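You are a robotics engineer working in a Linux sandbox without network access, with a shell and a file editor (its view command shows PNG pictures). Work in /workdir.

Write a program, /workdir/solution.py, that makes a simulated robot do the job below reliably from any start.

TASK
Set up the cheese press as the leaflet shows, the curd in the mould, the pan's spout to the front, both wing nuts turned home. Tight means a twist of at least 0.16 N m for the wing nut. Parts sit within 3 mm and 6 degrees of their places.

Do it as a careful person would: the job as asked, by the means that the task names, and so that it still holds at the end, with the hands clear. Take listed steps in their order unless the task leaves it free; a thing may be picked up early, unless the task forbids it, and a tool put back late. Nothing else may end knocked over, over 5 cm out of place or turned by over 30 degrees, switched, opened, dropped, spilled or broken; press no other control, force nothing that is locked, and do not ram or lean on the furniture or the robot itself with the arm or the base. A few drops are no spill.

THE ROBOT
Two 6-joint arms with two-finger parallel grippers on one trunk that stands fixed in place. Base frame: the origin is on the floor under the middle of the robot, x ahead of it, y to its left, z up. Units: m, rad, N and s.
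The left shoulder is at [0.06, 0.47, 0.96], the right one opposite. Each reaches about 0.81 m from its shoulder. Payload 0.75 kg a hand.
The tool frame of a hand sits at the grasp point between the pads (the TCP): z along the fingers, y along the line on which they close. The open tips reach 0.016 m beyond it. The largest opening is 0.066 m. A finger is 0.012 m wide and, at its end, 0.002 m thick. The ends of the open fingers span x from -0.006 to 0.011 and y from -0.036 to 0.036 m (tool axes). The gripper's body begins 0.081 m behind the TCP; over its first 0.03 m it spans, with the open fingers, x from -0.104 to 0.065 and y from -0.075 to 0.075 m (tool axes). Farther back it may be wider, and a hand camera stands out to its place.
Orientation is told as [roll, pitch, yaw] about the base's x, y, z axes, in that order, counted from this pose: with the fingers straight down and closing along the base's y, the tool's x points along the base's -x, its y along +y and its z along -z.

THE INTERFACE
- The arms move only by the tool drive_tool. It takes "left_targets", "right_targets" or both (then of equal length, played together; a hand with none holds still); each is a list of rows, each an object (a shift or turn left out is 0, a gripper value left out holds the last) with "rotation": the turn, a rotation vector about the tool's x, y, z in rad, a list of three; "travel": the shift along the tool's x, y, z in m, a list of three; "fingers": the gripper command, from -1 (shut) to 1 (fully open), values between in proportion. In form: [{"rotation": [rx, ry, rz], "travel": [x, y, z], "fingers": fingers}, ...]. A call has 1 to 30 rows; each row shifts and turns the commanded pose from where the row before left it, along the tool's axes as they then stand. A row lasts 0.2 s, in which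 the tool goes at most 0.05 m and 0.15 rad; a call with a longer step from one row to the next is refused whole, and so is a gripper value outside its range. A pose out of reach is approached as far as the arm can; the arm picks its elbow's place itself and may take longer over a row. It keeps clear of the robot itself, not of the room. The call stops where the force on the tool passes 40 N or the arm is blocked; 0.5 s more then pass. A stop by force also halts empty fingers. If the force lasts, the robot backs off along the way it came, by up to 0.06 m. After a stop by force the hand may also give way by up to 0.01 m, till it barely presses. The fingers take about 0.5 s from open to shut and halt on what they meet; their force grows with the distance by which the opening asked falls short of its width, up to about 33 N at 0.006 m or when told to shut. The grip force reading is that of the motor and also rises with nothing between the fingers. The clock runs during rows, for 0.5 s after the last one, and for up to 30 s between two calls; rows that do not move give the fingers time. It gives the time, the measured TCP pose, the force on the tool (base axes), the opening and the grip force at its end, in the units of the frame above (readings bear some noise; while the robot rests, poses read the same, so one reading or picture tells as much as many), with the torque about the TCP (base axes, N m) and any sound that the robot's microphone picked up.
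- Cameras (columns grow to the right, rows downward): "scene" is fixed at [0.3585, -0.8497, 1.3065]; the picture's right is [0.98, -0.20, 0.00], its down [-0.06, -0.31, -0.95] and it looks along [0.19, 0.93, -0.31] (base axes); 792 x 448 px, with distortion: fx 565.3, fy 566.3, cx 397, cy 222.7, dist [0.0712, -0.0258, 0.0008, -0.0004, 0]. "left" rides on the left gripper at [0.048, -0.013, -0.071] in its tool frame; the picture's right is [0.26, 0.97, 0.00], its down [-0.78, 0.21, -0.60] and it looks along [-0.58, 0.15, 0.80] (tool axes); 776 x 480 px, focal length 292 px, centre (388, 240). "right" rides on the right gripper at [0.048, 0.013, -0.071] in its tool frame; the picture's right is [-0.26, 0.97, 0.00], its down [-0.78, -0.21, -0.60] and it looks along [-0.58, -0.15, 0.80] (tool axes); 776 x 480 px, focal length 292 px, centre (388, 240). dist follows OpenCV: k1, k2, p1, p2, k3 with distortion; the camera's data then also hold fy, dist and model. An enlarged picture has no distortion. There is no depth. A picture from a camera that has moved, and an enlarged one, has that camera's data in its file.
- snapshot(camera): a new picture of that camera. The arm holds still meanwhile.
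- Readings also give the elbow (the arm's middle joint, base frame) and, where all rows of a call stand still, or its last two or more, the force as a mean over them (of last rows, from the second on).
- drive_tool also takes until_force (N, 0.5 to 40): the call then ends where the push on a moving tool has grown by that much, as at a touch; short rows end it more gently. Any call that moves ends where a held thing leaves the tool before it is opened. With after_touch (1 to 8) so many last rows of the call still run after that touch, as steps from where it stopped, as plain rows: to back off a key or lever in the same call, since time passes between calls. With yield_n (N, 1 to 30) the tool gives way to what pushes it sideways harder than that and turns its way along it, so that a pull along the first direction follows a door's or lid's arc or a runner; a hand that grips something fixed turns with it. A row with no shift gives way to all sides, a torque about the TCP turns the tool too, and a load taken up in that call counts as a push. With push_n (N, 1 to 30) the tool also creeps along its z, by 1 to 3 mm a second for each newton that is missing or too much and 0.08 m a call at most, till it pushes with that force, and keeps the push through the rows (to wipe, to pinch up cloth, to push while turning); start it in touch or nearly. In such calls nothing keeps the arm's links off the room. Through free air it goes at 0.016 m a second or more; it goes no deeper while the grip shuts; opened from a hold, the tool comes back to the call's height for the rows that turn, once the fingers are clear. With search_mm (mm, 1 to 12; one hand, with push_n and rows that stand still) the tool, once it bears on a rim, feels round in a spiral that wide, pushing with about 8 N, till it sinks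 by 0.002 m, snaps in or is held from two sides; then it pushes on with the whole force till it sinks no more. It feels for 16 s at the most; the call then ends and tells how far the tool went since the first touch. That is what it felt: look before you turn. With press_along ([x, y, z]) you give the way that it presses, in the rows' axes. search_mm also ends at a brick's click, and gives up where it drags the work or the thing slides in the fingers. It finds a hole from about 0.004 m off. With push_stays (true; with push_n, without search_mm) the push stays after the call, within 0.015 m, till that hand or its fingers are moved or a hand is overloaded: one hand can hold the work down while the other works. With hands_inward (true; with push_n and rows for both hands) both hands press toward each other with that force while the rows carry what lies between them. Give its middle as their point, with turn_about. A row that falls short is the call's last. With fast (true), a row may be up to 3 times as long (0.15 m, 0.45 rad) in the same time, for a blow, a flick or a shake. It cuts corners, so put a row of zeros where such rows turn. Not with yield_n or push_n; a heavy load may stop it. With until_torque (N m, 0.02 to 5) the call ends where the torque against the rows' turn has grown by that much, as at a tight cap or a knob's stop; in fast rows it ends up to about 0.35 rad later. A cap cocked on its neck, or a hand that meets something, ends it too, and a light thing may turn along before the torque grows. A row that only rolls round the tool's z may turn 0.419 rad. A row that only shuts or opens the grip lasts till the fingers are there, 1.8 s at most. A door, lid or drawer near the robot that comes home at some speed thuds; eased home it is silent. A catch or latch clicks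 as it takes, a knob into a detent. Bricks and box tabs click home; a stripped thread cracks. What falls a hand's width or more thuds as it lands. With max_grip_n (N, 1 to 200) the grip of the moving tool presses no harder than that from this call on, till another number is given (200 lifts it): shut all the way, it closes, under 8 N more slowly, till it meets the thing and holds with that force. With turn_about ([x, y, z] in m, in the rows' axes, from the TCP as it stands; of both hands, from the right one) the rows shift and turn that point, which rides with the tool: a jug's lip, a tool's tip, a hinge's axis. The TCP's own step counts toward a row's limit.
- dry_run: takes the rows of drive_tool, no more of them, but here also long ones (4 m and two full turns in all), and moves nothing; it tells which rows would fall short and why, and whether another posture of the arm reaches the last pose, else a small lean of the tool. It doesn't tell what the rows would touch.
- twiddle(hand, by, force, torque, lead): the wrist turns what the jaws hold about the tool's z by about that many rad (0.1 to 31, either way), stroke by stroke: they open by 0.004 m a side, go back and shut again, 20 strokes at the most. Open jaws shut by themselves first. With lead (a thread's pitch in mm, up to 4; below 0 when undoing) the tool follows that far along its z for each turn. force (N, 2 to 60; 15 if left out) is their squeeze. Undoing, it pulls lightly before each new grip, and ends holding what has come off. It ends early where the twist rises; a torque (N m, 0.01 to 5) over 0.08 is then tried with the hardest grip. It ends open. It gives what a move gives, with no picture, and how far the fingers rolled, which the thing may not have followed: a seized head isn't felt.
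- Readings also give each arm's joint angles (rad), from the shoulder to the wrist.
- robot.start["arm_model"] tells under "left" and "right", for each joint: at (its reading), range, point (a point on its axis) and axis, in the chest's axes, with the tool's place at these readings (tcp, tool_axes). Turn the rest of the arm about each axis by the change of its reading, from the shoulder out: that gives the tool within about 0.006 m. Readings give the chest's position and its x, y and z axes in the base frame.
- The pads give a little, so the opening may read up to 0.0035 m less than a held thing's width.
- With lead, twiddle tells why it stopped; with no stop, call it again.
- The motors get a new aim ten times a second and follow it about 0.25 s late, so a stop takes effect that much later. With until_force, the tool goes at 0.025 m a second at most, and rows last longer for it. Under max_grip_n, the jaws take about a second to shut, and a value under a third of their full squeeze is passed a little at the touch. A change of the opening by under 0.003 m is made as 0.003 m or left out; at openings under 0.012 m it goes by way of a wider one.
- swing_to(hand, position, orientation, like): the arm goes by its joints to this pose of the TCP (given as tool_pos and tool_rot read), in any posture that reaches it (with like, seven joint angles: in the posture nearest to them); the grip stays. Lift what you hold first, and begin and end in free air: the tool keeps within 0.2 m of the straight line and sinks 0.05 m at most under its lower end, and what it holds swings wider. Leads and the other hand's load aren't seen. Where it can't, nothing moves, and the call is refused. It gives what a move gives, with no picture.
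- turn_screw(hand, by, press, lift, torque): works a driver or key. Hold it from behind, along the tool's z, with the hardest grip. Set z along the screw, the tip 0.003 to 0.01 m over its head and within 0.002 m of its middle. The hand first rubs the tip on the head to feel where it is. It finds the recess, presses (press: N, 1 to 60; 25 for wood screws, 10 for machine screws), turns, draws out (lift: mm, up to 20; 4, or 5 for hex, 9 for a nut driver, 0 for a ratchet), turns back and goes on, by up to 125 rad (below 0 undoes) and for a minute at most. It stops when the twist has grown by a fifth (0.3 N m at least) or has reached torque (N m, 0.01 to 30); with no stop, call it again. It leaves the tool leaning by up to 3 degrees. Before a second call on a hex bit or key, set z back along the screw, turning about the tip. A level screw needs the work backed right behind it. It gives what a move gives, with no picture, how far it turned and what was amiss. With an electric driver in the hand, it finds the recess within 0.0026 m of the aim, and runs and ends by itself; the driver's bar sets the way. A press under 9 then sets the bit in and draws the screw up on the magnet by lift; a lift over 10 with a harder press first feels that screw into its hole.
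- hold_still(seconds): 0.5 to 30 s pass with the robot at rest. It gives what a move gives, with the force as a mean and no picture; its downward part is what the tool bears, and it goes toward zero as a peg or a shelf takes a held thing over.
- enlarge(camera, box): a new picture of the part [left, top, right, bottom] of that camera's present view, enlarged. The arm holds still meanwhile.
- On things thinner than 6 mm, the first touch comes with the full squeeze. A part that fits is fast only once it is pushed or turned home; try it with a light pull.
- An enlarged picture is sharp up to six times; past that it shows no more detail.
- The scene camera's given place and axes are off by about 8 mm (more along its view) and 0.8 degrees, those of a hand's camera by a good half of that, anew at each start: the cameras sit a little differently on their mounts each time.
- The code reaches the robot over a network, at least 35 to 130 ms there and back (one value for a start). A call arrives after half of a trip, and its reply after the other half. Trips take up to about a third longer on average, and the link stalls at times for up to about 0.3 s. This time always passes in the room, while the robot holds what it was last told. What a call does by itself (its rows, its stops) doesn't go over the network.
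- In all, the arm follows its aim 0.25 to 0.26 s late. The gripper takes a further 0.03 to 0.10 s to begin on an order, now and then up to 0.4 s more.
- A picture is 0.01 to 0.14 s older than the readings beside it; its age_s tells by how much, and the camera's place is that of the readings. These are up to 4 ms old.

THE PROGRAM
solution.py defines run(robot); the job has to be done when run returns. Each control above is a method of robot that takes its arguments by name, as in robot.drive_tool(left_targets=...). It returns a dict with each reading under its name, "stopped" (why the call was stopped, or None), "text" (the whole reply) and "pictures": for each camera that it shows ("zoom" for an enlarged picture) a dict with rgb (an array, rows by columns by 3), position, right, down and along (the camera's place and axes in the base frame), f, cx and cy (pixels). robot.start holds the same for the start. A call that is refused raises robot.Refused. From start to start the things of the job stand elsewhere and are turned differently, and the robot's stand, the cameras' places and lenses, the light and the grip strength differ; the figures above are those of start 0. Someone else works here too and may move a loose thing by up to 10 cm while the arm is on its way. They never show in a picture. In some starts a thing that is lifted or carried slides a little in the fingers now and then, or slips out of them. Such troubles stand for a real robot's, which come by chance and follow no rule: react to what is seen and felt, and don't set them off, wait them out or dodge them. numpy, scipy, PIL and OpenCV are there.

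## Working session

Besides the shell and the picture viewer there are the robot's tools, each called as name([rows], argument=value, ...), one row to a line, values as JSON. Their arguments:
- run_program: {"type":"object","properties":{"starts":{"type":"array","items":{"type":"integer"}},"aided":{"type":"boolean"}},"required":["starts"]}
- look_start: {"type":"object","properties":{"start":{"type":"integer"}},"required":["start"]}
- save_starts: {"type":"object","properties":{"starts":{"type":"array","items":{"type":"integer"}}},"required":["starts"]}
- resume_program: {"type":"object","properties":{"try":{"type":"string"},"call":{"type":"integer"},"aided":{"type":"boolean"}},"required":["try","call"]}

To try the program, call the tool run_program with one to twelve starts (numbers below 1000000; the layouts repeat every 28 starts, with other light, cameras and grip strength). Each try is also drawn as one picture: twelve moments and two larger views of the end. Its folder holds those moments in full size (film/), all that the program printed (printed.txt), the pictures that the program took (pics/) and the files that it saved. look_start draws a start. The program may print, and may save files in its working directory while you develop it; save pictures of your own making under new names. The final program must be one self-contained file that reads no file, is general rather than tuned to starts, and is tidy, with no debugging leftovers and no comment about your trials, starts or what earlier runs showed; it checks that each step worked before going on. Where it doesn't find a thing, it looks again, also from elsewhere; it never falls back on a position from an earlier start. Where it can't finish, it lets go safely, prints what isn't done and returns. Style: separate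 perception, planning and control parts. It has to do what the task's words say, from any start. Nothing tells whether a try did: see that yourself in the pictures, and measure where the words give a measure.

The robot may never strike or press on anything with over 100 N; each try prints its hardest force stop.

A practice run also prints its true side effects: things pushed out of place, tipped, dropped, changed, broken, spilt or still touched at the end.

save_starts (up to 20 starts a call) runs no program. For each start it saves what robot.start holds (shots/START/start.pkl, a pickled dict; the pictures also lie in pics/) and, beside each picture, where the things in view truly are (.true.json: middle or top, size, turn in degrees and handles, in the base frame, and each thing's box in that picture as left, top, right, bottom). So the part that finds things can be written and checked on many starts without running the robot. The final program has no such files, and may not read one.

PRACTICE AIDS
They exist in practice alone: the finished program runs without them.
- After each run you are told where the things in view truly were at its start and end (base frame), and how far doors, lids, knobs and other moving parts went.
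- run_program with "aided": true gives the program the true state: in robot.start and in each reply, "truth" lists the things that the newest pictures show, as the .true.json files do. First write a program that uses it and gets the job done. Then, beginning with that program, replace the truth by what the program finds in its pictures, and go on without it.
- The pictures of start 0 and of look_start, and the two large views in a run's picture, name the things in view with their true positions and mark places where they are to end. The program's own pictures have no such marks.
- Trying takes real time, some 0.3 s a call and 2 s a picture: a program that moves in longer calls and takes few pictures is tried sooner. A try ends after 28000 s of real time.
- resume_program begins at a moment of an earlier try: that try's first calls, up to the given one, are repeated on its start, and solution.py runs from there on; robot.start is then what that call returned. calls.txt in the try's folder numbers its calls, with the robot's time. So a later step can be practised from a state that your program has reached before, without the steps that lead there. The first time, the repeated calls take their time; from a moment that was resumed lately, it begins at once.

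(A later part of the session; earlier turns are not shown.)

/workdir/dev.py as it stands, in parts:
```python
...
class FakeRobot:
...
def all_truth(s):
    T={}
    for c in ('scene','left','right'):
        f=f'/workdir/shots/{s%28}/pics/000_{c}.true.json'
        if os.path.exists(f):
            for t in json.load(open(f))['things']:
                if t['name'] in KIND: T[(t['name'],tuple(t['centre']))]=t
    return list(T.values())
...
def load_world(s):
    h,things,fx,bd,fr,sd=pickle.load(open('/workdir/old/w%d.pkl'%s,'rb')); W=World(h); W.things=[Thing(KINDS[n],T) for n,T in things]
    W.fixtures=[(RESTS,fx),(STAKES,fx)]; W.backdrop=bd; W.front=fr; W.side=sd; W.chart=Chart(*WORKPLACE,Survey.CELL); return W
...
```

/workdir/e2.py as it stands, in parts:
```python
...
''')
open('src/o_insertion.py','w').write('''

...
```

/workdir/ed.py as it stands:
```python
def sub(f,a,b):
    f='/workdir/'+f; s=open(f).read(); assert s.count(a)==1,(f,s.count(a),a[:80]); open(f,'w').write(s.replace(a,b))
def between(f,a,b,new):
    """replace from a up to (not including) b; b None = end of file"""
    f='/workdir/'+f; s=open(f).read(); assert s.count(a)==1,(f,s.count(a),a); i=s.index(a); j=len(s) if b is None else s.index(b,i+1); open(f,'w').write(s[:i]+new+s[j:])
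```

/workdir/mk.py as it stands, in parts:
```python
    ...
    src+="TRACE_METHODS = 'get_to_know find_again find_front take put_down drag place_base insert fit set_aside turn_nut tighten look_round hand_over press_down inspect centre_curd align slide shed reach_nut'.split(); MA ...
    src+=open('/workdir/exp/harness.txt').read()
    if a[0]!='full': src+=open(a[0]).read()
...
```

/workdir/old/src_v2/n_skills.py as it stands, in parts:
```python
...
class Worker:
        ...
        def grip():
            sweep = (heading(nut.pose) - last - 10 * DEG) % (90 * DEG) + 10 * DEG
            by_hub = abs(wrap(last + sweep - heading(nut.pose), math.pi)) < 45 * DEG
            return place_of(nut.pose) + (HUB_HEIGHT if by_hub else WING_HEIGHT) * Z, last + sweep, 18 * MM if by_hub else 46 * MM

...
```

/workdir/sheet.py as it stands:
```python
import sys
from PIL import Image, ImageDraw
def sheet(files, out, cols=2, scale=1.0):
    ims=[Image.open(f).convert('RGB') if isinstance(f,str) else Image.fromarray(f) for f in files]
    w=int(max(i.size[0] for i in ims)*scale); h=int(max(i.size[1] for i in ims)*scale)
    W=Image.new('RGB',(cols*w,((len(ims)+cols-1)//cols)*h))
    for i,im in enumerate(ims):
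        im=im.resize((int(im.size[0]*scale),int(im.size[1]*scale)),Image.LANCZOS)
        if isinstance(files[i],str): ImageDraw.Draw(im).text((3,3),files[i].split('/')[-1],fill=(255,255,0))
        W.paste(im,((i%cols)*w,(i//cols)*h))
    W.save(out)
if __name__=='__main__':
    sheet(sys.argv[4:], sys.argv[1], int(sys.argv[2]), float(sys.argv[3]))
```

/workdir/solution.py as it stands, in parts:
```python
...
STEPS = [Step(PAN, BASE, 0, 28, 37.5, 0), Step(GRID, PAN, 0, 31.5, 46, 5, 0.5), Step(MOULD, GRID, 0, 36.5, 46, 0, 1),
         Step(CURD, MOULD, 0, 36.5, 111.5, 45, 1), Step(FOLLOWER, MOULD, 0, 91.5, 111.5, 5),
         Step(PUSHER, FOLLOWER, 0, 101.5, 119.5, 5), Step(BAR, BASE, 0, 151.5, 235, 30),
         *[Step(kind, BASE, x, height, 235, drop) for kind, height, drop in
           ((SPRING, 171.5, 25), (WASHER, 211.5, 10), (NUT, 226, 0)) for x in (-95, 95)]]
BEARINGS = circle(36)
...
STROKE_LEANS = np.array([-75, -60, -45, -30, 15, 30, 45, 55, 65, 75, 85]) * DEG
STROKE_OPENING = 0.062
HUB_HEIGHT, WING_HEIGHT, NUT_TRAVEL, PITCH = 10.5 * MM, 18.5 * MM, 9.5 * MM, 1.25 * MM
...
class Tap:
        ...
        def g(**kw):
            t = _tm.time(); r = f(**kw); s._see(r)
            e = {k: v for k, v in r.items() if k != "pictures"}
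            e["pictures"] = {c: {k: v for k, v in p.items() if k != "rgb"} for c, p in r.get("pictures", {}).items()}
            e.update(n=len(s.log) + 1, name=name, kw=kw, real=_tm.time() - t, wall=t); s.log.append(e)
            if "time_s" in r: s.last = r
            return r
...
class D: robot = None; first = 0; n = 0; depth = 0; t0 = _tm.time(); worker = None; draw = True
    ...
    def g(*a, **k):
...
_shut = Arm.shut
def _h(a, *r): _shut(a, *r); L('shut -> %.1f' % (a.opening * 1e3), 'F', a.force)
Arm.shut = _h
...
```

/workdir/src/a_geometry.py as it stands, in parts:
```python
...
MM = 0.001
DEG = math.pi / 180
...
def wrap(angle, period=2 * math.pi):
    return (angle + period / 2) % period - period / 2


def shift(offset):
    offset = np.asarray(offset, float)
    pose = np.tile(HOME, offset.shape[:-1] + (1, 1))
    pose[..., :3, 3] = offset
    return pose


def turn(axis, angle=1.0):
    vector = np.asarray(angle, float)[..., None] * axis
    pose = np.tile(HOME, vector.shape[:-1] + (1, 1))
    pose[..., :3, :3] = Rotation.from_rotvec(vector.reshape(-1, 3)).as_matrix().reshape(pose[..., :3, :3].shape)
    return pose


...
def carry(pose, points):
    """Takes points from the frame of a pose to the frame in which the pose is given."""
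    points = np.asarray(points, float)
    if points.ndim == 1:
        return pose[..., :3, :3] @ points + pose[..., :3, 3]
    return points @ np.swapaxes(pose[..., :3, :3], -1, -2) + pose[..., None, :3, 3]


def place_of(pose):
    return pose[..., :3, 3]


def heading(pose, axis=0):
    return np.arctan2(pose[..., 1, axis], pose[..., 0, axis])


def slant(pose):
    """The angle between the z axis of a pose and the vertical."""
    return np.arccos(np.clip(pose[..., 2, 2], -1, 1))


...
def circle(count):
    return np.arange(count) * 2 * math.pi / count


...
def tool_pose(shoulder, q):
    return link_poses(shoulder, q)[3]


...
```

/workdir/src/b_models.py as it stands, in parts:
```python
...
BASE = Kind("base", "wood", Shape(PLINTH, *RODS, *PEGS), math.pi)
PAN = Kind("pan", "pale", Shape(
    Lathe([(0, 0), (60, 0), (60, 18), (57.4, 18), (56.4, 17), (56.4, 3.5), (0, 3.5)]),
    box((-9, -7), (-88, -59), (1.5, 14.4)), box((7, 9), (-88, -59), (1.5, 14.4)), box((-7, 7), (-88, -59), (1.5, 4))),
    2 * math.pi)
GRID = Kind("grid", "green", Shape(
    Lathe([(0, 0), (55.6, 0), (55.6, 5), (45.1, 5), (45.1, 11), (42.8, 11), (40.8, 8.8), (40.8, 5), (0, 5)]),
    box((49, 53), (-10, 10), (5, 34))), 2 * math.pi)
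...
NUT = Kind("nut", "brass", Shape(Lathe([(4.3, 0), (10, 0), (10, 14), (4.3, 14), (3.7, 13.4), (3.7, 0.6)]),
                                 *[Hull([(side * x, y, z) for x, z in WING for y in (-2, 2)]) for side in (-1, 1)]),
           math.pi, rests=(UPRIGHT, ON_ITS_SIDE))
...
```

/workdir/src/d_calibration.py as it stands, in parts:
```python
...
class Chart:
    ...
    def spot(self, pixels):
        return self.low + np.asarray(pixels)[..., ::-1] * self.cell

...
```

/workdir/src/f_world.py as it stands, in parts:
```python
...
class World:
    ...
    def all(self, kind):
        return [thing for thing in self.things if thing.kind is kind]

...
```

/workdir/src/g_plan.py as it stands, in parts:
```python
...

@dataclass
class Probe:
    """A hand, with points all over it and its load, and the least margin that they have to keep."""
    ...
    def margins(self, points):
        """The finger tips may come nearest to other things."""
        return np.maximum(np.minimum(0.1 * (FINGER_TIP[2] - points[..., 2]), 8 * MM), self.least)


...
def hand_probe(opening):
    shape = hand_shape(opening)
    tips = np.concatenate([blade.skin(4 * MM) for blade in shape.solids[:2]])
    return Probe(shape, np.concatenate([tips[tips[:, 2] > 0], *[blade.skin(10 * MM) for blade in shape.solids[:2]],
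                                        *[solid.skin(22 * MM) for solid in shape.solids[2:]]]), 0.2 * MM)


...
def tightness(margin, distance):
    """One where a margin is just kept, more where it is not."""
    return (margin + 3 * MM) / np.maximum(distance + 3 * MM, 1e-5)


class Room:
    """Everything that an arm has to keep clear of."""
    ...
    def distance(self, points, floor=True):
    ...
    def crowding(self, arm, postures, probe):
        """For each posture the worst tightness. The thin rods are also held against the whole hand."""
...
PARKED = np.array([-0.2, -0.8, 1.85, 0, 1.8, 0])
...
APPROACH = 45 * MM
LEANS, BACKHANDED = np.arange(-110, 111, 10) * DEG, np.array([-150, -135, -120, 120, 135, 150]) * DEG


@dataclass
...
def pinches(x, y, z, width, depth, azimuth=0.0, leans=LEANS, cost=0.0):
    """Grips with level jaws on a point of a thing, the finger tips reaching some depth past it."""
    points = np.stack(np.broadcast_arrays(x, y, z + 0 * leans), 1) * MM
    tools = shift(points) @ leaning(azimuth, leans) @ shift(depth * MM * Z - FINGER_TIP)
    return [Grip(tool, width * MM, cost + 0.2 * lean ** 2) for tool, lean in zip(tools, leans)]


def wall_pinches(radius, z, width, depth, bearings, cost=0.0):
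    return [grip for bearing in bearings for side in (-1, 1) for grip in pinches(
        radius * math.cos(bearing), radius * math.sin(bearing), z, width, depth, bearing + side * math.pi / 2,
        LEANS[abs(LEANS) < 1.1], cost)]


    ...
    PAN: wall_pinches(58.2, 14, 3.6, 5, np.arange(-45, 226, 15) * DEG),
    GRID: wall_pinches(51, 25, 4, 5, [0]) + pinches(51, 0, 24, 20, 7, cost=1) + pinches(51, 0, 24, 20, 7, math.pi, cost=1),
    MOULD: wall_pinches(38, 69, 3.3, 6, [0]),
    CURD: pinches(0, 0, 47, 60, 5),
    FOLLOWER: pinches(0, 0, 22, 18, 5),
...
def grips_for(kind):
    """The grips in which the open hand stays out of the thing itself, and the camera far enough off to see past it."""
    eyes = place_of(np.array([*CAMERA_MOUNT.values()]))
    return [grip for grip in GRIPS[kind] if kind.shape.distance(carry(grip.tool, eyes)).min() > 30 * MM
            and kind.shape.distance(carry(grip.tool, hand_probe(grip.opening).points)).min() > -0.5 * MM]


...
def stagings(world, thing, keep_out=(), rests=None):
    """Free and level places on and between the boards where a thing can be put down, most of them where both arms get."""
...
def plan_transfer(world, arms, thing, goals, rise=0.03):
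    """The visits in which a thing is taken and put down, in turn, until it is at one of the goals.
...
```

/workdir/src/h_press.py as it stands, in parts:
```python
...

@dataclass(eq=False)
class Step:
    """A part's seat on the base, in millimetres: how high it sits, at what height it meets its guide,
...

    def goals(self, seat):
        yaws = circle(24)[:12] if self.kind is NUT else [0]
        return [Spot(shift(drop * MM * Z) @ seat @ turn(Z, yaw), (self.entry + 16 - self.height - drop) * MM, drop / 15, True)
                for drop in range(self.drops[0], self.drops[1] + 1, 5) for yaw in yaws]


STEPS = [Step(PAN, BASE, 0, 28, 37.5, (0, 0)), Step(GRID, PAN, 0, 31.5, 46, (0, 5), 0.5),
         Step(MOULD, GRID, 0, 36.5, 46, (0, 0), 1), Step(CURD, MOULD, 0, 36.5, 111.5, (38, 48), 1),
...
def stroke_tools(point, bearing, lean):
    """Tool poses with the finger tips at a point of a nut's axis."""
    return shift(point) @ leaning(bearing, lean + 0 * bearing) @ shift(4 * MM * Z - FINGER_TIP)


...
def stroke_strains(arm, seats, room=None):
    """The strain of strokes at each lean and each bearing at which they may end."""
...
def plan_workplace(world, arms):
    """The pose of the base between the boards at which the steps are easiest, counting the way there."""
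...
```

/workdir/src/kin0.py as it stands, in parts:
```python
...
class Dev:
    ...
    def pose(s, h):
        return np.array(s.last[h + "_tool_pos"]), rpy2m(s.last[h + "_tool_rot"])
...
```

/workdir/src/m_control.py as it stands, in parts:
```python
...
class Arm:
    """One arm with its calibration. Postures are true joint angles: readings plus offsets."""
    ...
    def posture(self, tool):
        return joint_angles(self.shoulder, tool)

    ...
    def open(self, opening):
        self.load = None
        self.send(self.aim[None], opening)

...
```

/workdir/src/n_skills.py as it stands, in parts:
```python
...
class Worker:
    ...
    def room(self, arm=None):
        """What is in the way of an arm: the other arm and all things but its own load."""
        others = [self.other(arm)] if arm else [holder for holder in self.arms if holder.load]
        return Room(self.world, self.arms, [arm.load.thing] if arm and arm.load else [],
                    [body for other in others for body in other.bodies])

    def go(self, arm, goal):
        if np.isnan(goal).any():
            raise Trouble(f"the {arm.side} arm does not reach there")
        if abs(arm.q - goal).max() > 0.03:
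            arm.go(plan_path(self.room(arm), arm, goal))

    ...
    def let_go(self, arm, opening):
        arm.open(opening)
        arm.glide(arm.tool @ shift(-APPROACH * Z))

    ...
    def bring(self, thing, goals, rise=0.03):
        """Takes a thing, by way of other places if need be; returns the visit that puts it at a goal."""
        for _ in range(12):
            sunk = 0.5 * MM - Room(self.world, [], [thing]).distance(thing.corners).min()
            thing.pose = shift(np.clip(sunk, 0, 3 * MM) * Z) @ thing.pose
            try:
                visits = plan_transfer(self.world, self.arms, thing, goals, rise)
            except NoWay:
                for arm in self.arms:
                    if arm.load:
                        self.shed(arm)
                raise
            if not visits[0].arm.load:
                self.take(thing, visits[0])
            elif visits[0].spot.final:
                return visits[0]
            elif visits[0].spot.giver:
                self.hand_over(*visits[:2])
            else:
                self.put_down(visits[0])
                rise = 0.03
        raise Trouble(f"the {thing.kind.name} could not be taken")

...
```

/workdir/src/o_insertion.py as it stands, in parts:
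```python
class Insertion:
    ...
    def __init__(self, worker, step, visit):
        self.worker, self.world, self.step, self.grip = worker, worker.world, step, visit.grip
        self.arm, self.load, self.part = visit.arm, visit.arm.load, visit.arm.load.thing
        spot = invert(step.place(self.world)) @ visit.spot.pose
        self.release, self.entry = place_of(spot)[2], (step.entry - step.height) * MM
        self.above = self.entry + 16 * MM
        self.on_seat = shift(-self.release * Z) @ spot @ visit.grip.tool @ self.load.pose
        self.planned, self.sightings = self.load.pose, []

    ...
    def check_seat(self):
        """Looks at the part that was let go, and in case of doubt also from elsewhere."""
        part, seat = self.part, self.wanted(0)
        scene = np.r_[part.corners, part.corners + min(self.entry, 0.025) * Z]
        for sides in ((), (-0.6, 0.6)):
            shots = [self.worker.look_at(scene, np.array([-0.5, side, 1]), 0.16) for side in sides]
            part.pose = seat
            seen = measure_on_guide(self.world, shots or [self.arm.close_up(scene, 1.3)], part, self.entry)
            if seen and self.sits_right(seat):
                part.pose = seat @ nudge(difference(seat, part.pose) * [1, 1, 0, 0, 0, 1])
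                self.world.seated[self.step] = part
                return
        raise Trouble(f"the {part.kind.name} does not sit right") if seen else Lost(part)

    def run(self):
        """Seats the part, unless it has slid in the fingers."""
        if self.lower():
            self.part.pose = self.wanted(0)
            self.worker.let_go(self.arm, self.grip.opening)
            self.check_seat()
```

```bash
cd /workdir; cat ed.py; python3 - <<'EOF'
from ed import *
sub('src/g_plan.py','''def wall_pinches(radius, z, width, depth, bearings, cost=0.0):
    return [grip for bearing in bearings for side in (-1, 1) for grip in pinches(
        radius * math.cos(bearing), radius * math.sin(bearing), z, width, depth, bearing + side * math.pi / 2,
        LEANS[abs(LEANS) < 1.1], cost)]
''','''def wall_pinches(radius, z, width, depth, bearings, cost=0.0):
    return [grip for bearing in bearings for side in (-1, 1) for grip in pinches(
        radius * math.cos(bearing), radius * math.sin(bearing), z, width, depth, bearing + side * math.pi / 2, STEEP, cost)]
''')
sub('src/g_plan.py','''np.array([-150, -135, -120, 120, 135, 150]) * DEG
''','''np.array([-150, -135, -120, 120, 135, 150]) * DEG
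STEEP = LEANS[abs(LEANS) < 1.1]
''')
sub('src/g_plan.py','''+ pinches(51, 0, 24, 20, 7, math.pi, cost=1),
''','''+ pinches(51, 0, 24, 20, 7, math.pi, cost=1)
    + wall_pinches(42.9, 5.2 + 5 * abs(np.sin(STEEP)), 4.3, 0, circle(12)[1:], cost=7),
''')
sub('exp/harness.txt',"def _h(a, *r): _shut(a, *r)","def _h(a, *r, **k): _shut(a, *r, **k)")
EOF
(python3 t76.py grid $(seq 0 13) > o1.txt 2>&1 & python3 t76.py grid $(seq 14 27) > o2.txt 2>&1; wait); cat o1.txt o2.txt | tr -d "'" | sed 's/[][]//g'
```

```text
def sub(f,a,b):
    f='/workdir/'+f; s=open(f).read(); assert s.count(a)==1,(f,s.count(a),a[:80]); open(f,'w').write(s.replace(a,b))
def between(f,a,b,new):
    """replace from a up to (not including) b; b None = end of file"""
    f='/workdir/'+f; s=open(f).read(); assert s.count(a)==1,(f,s.count(a),a); i=s.index(a); j=len(s) if b is None else s.index(b,i+1); open(f,'w').write(s[:i]+new+s[j:])
0 grid l l40 w4 c0.0, l l40 w4 c0.5 0s
1 grid l l0 w20 c0.0, l l0 w20 c0.2, l l-39 w4 c0.0, l l-39 w4 c0.5 2s
2 grid l l0 w4 c0.0, l l0 w4 c0.0, l l50 w4 c1.0, l l50 w4 c0.2 2s
3 grid l l9 w4 c0.0, l l10 w4 c0.0, l l59 w4 c0.2, l l59 w4 c0.5 1s
4 grid l l30 w4 c0.2, l l29 w4 c0.1, l l50 w4 c0.1, l l50 w4 c0.3 2s
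5 grid l l0 w4 c0.2, l l0 w4 c1.5 d5 2s
6 grid l l-40 w4 c0.8, l l-39 w4 c0.5 0s
7 grid l l-40 w4 c0.8, l l-39 w4 c1.1 0s
8 grid l l10 w4 c0.0, l l9 w4 c1.2 d5 1s
9 grid l l39 w4 c0.6, l l40 w4 c0.5 0s
10 grid l l40 w4 c0.2, l l40 w4 c0.5 0s
11 grid l l50 w4 c0.0, l l50 w4 c0.6, l l9 w4 c0.2, l l9 w4 c1.2 d5 2s
12 grid l l59 w4 c0.7, l l59 w4 c0.2 0s
13 grid l l39 w4 c0.0, l l40 w4 c0.5 0s
14 TROUBLE no way to bring the grid to its place
15 grid l l30 w4 c0.0, l l30 w4 c0.0, l l20 w4 c0.1, l l20 w4 c1.7 d5 4s
16 grid l l40 w4 c0.1, l l40 w4 c0.5 0s
17 grid l l50 w4 c0.8, l l59 w4 c0.3 0s
18 grid l l-39 w4 c0.0, l l-39 w4 c0.4 0s
19 grid l l50 w20 c1.8, l l50 w20 c0.1, l l40 w4 c0.0, l l40 w4 c0.5 1s
20 grid l l-9 w4 c0.0, l l-10 w4 c0.0, l l50 w4 c0.1, l l50 w4 c0.2 2s
21 grid l l50 w4 c1.3, l l50 w4 c0.4 d5 0s
22 grid l l8 w4 c0.4, l l0 w4 c1.9 d5 2s
23 grid l l53 w4 c0.1, l l59 w4 c0.2 0s
24 grid l l40 w4 c0.1, l l40 w4 c1.4 0s
25 grid l l39 w4 c0.1, l l39 w4 c0.5 0s
26 grid l l29 w4 c1.8, l l30 w4 c2.3, l l50 w4 c0.1, l l50 w4 c0.2 2s
27 grid l l39 w4 c0.2, l l40 w4 c0.5 0s
```

```bash
cd /workdir; sed -i 's/circle(12)\[1:\], cost=7)/circle(12)[1:], cost=12)/' src/g_plan.py; python3 t77.py 14 | grep -v goal | cut -c1-700; cat >> t77.py <<'EOF'
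    for t in W.things: print(t.kind.name,(t.centre*1e3).round(),end='; ')
    print(len(grips_for(GRID)), sorted({round(math.degrees(slant(g.tool))) for g in grips_for(GRID) if g.cost>5}))
EOF
python3 t77.py 14 | tail -1
```

```text
14 grid [0.68 0.11 0.93] -99 base [ 0.46 -0.04  0.92] -91
   start right []
   start left ['w4 l60 1.3/-', 'w4 l50 0.8/0.9', 'w4 l60 0.6/-', 'w4 l50 0.2/-', 'w4 l60 0.3/-', 'w4 l-40 1.4/-', 'w4 l60 1.2/-', 'w4 l50 0.8/-', 'w4 l60 0.2/-', 'w4 l50 0.2/-']
   start right []
   start left ['w4 l50 2.0/-', 'w4 l50 1.4/1.6', 'w4 l50 1.3/-', 'w4 l60 0.2/-', 'w4 l50 1.5/-', 'w4 l60 0.3/-']
   start right []
   start left ['w4 l50 0.6/0.7', 'w4 l60 0.2/-', 'w4 l40 0.7/-', 'w4 l50 0.1/-', 'w4 l60 1.0/-', 'w4 l-40 0.6/-', 'w4 l50 0.5/-', 'w4 l60 0.1/-', 'w4 l-40 1.8/-', 'w4 l49 0.7/-', 'w4 l59 0.2/-', 'w4 l-40 0.6/-', 'w4 l40 0.7/-', 'w4 l50 0.1/-', 'w4 l60 0.8/-', 'w4 l50 0.5/-', 'w4 l60 0.3/-']
board [ 546. -415.  923.]; board [566. 260. 922.]; base [ 463.  -45. 1035.]; grid [682. 113. 942.]; follower [476. 465. 930.]; pan [449. -45. 954.]; curd [482. 276. 954.]; bar [ 632. -415.  937.]; mould [491. 161. 965.]; nut [ 463. -564.  936.]; nut [ 462. -395.  939.]; pusher [ 702. -191.  935.]; washer [ 547. -500.  937.]; washer [ 547. -435.  937.]; spring [ 431. -227.  925.]; spring [ 514. -316.  946.]; 322 [120, 130, 140, 150, 160, 170, 180]
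```

View /workdir/shots/14/pics/000_scene.png

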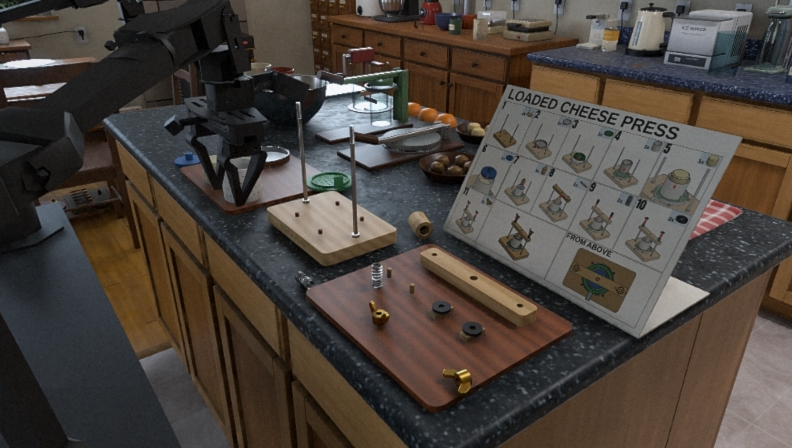

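```bash
cd /workdir; cat > t78.py <<'EOF'
import os; os.environ['OMP_NUM_THREADS']='1'; os.environ['OPENBLAS_NUM_THREADS']='1'
exec(open('dev.py').read()); cv2.setNumThreads(1)
def desc(v):
    T=v.spot.pose@v.grip.tool
    return '%s l%d w%.1f c%.1f %s y%d'%(v.arm.side[0],math.copysign(180-slant(T)/DEG,-T[2,0]),v.grip.width*1e3,v.cost,(place_of(v.spot.pose)*1e3).round(),heading(v.spot.pose)/DEG)
_bv=best_visit; N=[0,0]
def best_visit(*a):
    r=_bv(*a); N[r is None]+=1; return r
for s in map(int,sys.argv[1:]):
    W=load_world(s); rb=FakeRobot(s); arms=[Arm(rb,k) for k in ('right','left')]
    for a in arms: a.reading=PARKED*a.mirror
    base=W.all(BASE)[0]
    tb=[t for t in all_truth(s) if t['name']=='press base'][0]; base.pose=shift(place_of(base.pose))@turn(Z,heading(base.pose)+(0 if abs(wrap(heading(base.pose)-tb['yaw']*DEG))<1.5 else math.pi))
    base.pose=plan_workplace(W,arms)
    p=W.all(PAN)[0]; p.pose=base.pose@STEPS[0].seat; W.seated[STEPS[0]]=p
    g=W.all(GRID)[0]
    sp=stagings(W,g); P=np.array([place_of(x.pose) for x in sp]); print(len(sp)); print(np.histogram2d(P[:,0],P[:,1],[np.arange(.35,.75,.05),np.arange(-.6,.61,.1)])[0].astype(int))
    for i in range(4):
        t0=time.time(); N[:]=0,0
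        try: print([desc(v) for v in plan_transfer(W,arms,g,STEPS[1].goals(base.pose@STEPS[1].seat))],N,time.time()-t0)
        except Trouble as e: print('TROUBLE',N,time.time()-t0)
EOF
python3 t78.py 14 15
```

```text
437
[[  0   0   0   0   0   0   0   0   0   0   0   0]
 [  0   0   0   0   0   0   0   0   0   0   0   0]
 [  0   0   0   0   0   0   0   0   0   0   0   0]
 [  0   0   0   0   0   0   0   0   0   0   0   0]
 [  0   0   0   0   1   0   0   4  19  19   0   0]
 [  0   0   0   0  32  91  24  16  19   9   0   0]
 [  0   0   0   0  18 119  51   0   0   0   0   0]]
TROUBLE [204, 1900] 8.24239468574524
TROUBLE [245, 2147] 9.887330532073975
TROUBLE [205, 1798] 8.555106163024902
TROUBLE [251, 2269] 10.344892501831055
381
[[ 0  0  0  0  0  0  0  0  0  0  0  0]
 [ 0  0  0  0  0  0  0  0  0  0  0  0]
 [ 0  0  0  0  0  0  0  0  0  0  3  0]
 [ 0  0  0  0  0  0  0  1  2 14 13  0]
 [ 0  0  0  2  0  2 54 39  1 17 10  0]
 [ 0  0  0  0  0 86 95 42  0  0  0  0]
 [ 0  0  0  0  0  0  0  0  0  0  0  0]]
['l l20 w4.0 c0.1 [621. 313. 927.] y-173', 'l l20 w4.0 c0.0 [556. 389. 926.] y-115', 'l l20 w4.3 c0.1 [556. 389. 926.] y-115', 'l l20 w4.3 c1.7 [436.  24. 952.] y-72'] [42, 84] 1.017946720123291
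['l l10 w20.0 c0.0 [621. 313. 927.] y-173', 'l l9 w20.0 c0.2 [532. 388. 926.] y-179', 'l l-9 w4.3 c0.3 [532. 388. 926.] y-179', 'l l-9 w4.3 c2.4 [436.  24. 952.] y-72'] [53, 102] 0.9955322742462158
['l l30 w4.0 c0.0 [621. 313. 927.] y-173', 'l l30 w4.0 c0.0 [556. 428. 926.] y-71', 'l l20 w4.3 c0.0 [556. 428. 926.] y-71', 'l l20 w4.3 c1.7 [436.  24. 952.] y-72'] [84, 238] 2.5998213291168213
['l l30 w4.0 c0.0 [621. 313. 927.] y-173', 'l l30 w4.0 c0.1 [558. 366. 926.] y-56', 'l l20 w4.3 c0.4 [558. 366. 926.] y-56', 'l l20 w4.3 c1.7 [436.  24. 952.] y-72'] [54, 142] 1.7259981632232666
```

```bash
cd /workdir; python3 - <<'EOF'
from ed import *
sub('src/g_plan.py','''@dataclass
class Spot:''','''@dataclass(eq=False)
class Spot:''')
between('src/h_press.py','    def goals(self, seat):','\n\nSTEPS =','''    def goals(self, seat):
        """Where the part may be let go. The grid may also wait there, turned wrongly, for another grip."""
        yaws = circle(24)[:12] if self.kind is NUT else circle(24) if self.kind is GRID else [0]
        spots = [(drop, yaw, self.kind is NUT or yaw == 0) for drop in range(self.drops[0], self.drops[1] + 1, 5) for yaw in yaws]
        return [Spot(shift(drop * MM * Z) @ seat @ turn(Z, yaw), (self.entry + 16 - self.height - drop) * MM,
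                     drop / 15 + 3 * (not final), final) for drop, yaw, final in spots if final or not drop]
''')
sub('src/n_skills.py','''            elif visits[0].spot.final:
''','''            elif visits[0].spot in goals:
''')
sub('src/o_insertion.py','''        self.worker, self.world, self.step, self.grip = worker, worker.world, step, visit.grip
''','''        self.worker, self.world, self.step, self.visit = worker, worker.world, step, visit
''')
sub('src/o_insertion.py','''self.worker.let_go(self.arm, self.grip.opening)''','''self.worker.let_go(self.arm, self.visit.grip.opening)''')
sub('src/o_insertion.py','''                self.world.seated[self.step] = part
''','''                if self.visit.spot.final:
                    self.world.seated[self.step] = part
''')
EOF
python3 t78.py 14 15 | grep -v "^ *\[ *\[\? *[0-9]" | cut -c1-330; (python3 t76.py grid $(seq 0 13) > o1.txt 2>&1 & python3 t76.py grid $(seq 14 27) > o2.txt 2>&1; wait); cat o1.txt o2.txt | tr -d "'" | sed 's/[][]//g' | awk 'NF>11'
```

```text
437
['l l50 w4.3 c0.9 [682. 113. 925.] y-98', 'l l50 w4.3 c1.1 [520. 358. 926.] y-169', 'l l50 w4.0 c0.5 [520. 358. 926.] y-169', 'l l50 w4.0 c0.2 [463. -45. 948.] y-120', 'r l-49 w4.0 c0.1 [463. -45. 948.] y-120', 'r l-49 w4.0 c0.3 [463. -45. 948.] y-90'] [91, 623] 3.721831798553467
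['l l50 w4.3 c0.9 [682. 113. 925.] y-98', 'l l50 w4.3 c0.5 [635. 348. 926.] y-128', 'l l50 w4.0 c1.2 [635. 348. 926.] y-128', 'l l50 w4.0 c0.2 [463. -45. 948.] y-120', 'r l-49 w4.0 c0.1 [463. -45. 948.] y-120', 'r l-49 w4.0 c0.3 [463. -45. 948.] y-90'] [45, 360] 3.0663115978240967
['l l50 w4.3 c0.7 [662. 112. 925.] y-76', 'l l50 w4.3 c1.1 [625. 244. 926.] y-54', 'l l50 w20.0 c0.0 [625. 244. 926.] y-54', 'l l50 w20.0 c0.4 [579. 345. 926.] y76', 'l l40 w4.0 c0.1 [579. 345. 926.] y76', 'l l40 w4.0 c0.9 [463. -45. 948.] y89', 'r l50 w4.0 c0.4 [463. -45. 948.] y89', 'r l50 w4.0 c0.6 [463. -45. 948.] y149', 'l 
['l l50 w4.3 c0.9 [682. 113. 925.] y-98', 'l l50 w4.3 c0.1 [600. 271. 926.] y-134', 'l l30 w4.0 c1.0 [600. 271. 926.] y-134', 'l l30 w4.0 c1.4 [463. -45. 948.] y-150', 'l l50 w4.0 c0.3 [463. -45. 948.] y-150', 'l l50 w4.0 c0.2 [463. -45. 948.] y-120', 'r l-49 w4.0 c0.1 [463. -45. 948.] y-120', 'r l-49 w4.0 c0.3 [463. -45. 948.] 
381
['l l50 w4.0 c0.1 [621. 313. 927.] y-173', 'l l50 w4.0 c0.1 [436.  24. 947.] y-102', 'r l50 w4.0 c0.1 [436.  24. 947.] y-102', 'r l50 w4.0 c0.2 [436.  24. 947.] y-72'] [19, 15] 0.6461701393127441
['l l50 w4.0 c0.1 [621. 313. 927.] y-173', 'l l50 w4.0 c0.1 [436.  24. 947.] y-102', 'r l50 w4.0 c0.1 [436.  24. 947.] y-102', 'r l50 w4.0 c0.2 [436.  24. 947.] y-72'] [10, 2] 0.5558576583862305
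['l l50 w4.0 c0.1 [621. 313. 927.] y-173', 'l l50 w4.0 c0.1 [436.  24. 947.] y-102', 'r l50 w4.0 c0.1 [436.  24. 947.] y-102', 'r l50 w4.0 c0.2 [436.  24. 947.] y-72'] [8, 0] 0.5498247146606445
['l l50 w4.0 c0.1 [621. 313. 927.] y-173', 'l l50 w4.0 c0.1 [436.  24. 947.] y-102', 'r l50 w4.0 c0.1 [436.  24. 947.] y-102', 'r l50 w4.0 c0.2 [436.  24. 947.] y-72'] [17, 17] 1.2284457683563232
1 grid l l0 w20 c0.0, l l0 w20 c0.2, l l-39 w4 c0.0, l l-39 w4 c0.5 1s
2 grid l l0 w4 c0.0, l l0 w4 c0.0, l l50 w4 c1.0, l l50 w4 c0.2 2s
3 grid l l9 w4 c0.0, l l10 w4 c0.0, l l59 w4 c0.2, l l59 w4 c0.5 3s
4 grid l l30 w4 c0.2, l l29 w4 c0.1, l l50 w4 c0.1, l l50 w4 c0.3 2s
5 grid l l-9 w20 c0.1, l l-9 w20 c0.6, l l50 w4 c0.1, l l50 w4 c0.2 2s
8 grid l l39 w20 c0.1, l l40 w20 c0.4, l l59 w4 c2.3, l l59 w4 c0.3 2s
11 grid l l32 w20 c0.0, l l40 w20 c0.2, l l40 w4 c0.1, l l40 w4 c0.5 1s
14 grid l l50 w4 c0.9, l l50 w4 c1.1, l l50 w4 c1.5, l l50 w4 c0.2, r l-49 w4 c0.1, r l-49 w4 c0.3 3s
15 grid l l50 w4 c0.1, l l50 w4 c0.1, r l50 w4 c0.1, r l50 w4 c0.2 1s
19 grid l l50 w20 c1.8, l l50 w20 c0.1, l l-39 w4 c0.1, l l-39 w4 c0.4 2s
20 grid l l-9 w4 c0.0, l l-10 w4 c0.0, l l50 w4 c0.1, l l50 w4 c0.2 2s
21 grid l l50 w4 c1.3, l l50 w4 c0.4 d5 0s
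22 grid l l25 w4 c0.0, l l30 w4 c0.4, l l-59 w4 c2.3, l l-59 w4 c0.4 d5 2s
26 grid l l30 w20 c0.1, l l30 w20 c0.7, r l50 w4 c0.8, r l50 w4 c1.4 2s
```

```bash
cd /workdir; cat > t79.py <<'EOF'
import os; os.environ['OMP_NUM_THREADS']='1'; os.environ['OPENBLAS_NUM_THREADS']='1'
exec(open('dev.py').read()); cv2.setNumThreads(1)
for s in map(int,sys.argv[1:]):
    W=load_world(s); rb=FakeRobot(s); arms=[Arm(rb,k) for k in ('right','left')]
    for a in arms: a.reading=PARKED*a.mirror
    base=W.all(BASE)[0]
    tb=[t for t in all_truth(s) if t['name']=='press base'][0]; base.pose=shift(place_of(base.pose))@turn(Z,heading(base.pose)+(0 if abs(wrap(heading(base.pose)-tb['yaw']*DEG))<1.5 else math.pi))
    base.pose=plan_workplace(W,arms); done=[]
    for step in STEPS:
        t=[t for t in W.all(step.kind) if t not in done][0]
        t.pose=base.pose@step.seat; done.append(t); W.seated[step]=t
    out=[]
    for step in STEPS[-2:]:
        nut=W.seated[step]; room=Room(W,arms,[nut]); r=[]
        for span in (11,3,2):
            STROKE_SPAN=span
            c=np.array([stroke_strains(a,nut.pose,room) for a in arms]).min((0,1)); c=np.minimum(c[:18],c[18:])
            r.append('%.1f'%c.min() if span==11 else '%d%%/%d%%'%((c<3).mean()*100,np.isfinite(c).mean()*100))
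        out.append(' '.join(r))
    print(s,' | '.join(out),flush=True)
EOF
(python3 t79.py $(seq 0 13) > o1.txt 2>&1 & python3 t79.py $(seq 14 27) > o2.txt 2>&1; wait); cat o1.txt o2.txt
```

```text
0 0.0 88%/88% 94%/94% | 0.4 94%/94% 100%/100%
1 0.2 66%/66% 72%/72% | 0.0 100%/100% 100%/100%
2 0.0 94%/94% 100%/100% | inf 94%/94% 100%/100%
3 0.0 100%/100% 100%/100% | inf 72%/72% 83%/83%
4 inf 77%/77% 94%/94% | 0.0 100%/100% 100%/100%
5 0.0 94%/94% 100%/100% | 0.4 100%/100% 100%/100%
6 0.2 72%/72% 77%/77% | 0.0 100%/100% 100%/100%
7 0.0 100%/100% 100%/100% | inf 66%/66% 77%/77%
8 0.0 100%/100% 100%/100% | 0.6 72%/72% 83%/83%
9 0.2 66%/66% 72%/72% | 0.0 100%/100% 100%/100%
10 0.5 61%/61% 66%/66% | 0.0 100%/100% 100%/100%
11 0.0 100%/100% 100%/100% | inf 50%/50% 55%/55%
12 0.0 100%/100% 100%/100% | inf 61%/61% 77%/77%
13 0.0 94%/94% 100%/100% | 0.6 100%/100% 100%/100%
14 0.4 88%/88% 100%/100% | 0.1 83%/83% 94%/94%
15 0.0 94%/94% 100%/100% | inf 94%/94% 100%/100%
16 0.0 100%/100% 100%/100% | 0.2 66%/66% 72%/72%
17 0.0 100%/100% 100%/100% | inf 72%/72% 83%/83%
18 0.1 100%/100% 100%/100% | 0.0 100%/100% 100%/100%
19 inf 33%/33% 38%/38% | 0.1 100%/100% 100%/100%
20 inf 72%/72% 83%/83% | 0.0 100%/100% 100%/100%
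21 0.0 100%/100% 100%/100% | 0.2 66%/66% 72%/72%
22 0.0 94%/94% 100%/100% | 0.6 88%/88% 100%/100%
23 0.0 100%/100% 100%/100% | 0.8 77%/77% 88%/88%
24 0.0 100%/100% 100%/100% | inf 77%/77% 88%/88%
25 0.0 100%/100% 100%/100% | 0.1 100%/100% 100%/100%
26 inf 50%/50% 66%/66% | 0.0 100%/100% 100%/100%
27 0.0 100%/100% 100%/100% | 0.0 100%/100% 100%/100%
```

```bash
cd /workdir; cat > t80.py <<'EOF'
exec(open('t79.py').read().split("    out=[]")[0]+'''
    print(s,'base',(place_of(base.pose)*1e3).round(),round(heading(base.pose)/DEG))
    for step in STEPS[-2:]:
        nut=W.seated[step]; room=Room(W,arms,[nut])
        c=np.array([stroke_strains(a,nut.pose,room) for a in arms])
        if np.isfinite(c).any(): continue
        c0=np.array([stroke_strains(a,nut.pose) for a in arms]); 
        print('  nut',(place_of(nut.pose)*1e3).round())
        for k in np.argsort(c0,None)[:400]:
            a,l,b=np.unravel_index(k,c0.shape)
            if not np.isfinite(c0[a,l,b]) or b!=c0[a,l].argmin(): continue
            q=arms[a].posture(stroke_tools(place_of(nut.pose)+(HUB_HEIGHT-NUT_TRAVEL)*Z,BEARINGS[b]+np.arange(12)*10*DEG,STROKE_LEANS[l]))
            cr=room.crowding(arms[a],q,hand_probe(STROKE_OPENING))
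            j=cr.argmax(); P=hand_probe(STROKE_OPENING); pts=carry(tool_pose(arms[a].shoulder,q[j]),P.points); d=room.distance(pts); i=tightness(P.margins(P.points),d).argmax()
            who=min(W.things,key=lambda t:t.distance(pts[i:i+1])[0] if t is not nut else 9)
            print('   ',arms[a].side,'lean %d last %d c0 %.1f'%(STROKE_LEANS[l]/DEG,BEARINGS[b]/DEG,c0[a,l,b]),cr.round(1),who.kind.name,(P.points[i]*1e3).round(),'%.1f'%(d[i]*1e3))
''')
EOF
python3 t80.py 2 3 7 11 19 26
```

```text
2 base [374. 132. 916.] -91
3 base [366. -16. 916.] -91
7 base [381. -11. 914.] -96
11 base [468.  93. 915.] 46
19 base [481. 134. 915.] 81
26 base [421. -10. 917.] 86
```

```bash
cd /workdir; sed -i 's/^    W=load_world(s); rb/    STROKE_SPAN=11; W=load_world(s); rb/' t79.py; (python3 t79.py $(seq 0 13) > o1.txt 2>&1 & python3 t79.py $(seq 14 27) > o2.txt 2>&1; wait); paste o1.txt o2.txt
```

```text
0 0.0 88%/88% 94%/94% | 0.4 94%/94% 100%/100%	14 0.4 88%/88% 100%/100% | 0.1 83%/83% 94%/94%
1 0.2 66%/66% 72%/72% | 0.0 100%/100% 100%/100%	15 0.0 100%/100% 100%/100% | 0.2 88%/88% 100%/100%
2 0.0 100%/100% 100%/100% | 0.1 100%/100% 100%/100%	16 0.0 100%/100% 100%/100% | 0.2 66%/66% 72%/72%
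3 0.0 100%/100% 100%/100% | 0.0 100%/100% 100%/100%	17 0.0 100%/100% 100%/100% | 0.8 72%/72% 83%/83%
4 0.3 61%/61% 66%/66% | 0.0 100%/100% 100%/100%	18 0.1 100%/100% 100%/100% | 0.0 100%/100% 100%/100%
5 0.0 94%/94% 100%/100% | 0.2 100%/100% 100%/100%	19 0.7 100%/100% 100%/100% | 0.0 88%/88% 94%/94%
6 0.2 72%/72% 77%/77% | 0.0 100%/100% 100%/100%	20 0.2 100%/100% 100%/100% | 0.0 94%/94% 100%/100%
7 0.0 100%/100% 100%/100% | 0.0 100%/100% 100%/100%	21 0.0 100%/100% 100%/100% | 0.2 66%/66% 72%/72%
8 0.0 100%/100% 100%/100% | 0.0 100%/100% 100%/100%	22 0.0 100%/100% 100%/100% | 0.2 100%/100% 100%/100%
9 0.1 100%/100% 100%/100% | 0.0 100%/100% 100%/100%	23 0.0 100%/100% 100%/100% | 0.8 77%/77% 88%/88%
10 0.2 61%/61% 66%/66% | 0.0 100%/100% 100%/100%	24 0.0 100%/100% 100%/100% | 0.0 100%/100% 100%/100%
11 0.2 100%/100% 100%/100% | 0.2 61%/61% 66%/66%	25 0.0 100%/100% 100%/100% | 0.1 100%/100% 100%/100%
12 0.0 100%/100% 100%/100% | 0.1 100%/100% 100%/100%	26 0.0 100%/100% 100%/100% | 0.1 100%/100% 100%/100%
13 0.0 94%/94% 100%/100% | 0.2 100%/100% 100%/100%	27 0.0 100%/100% 100%/100% | 0.0 100%/100% 100%/100%
```

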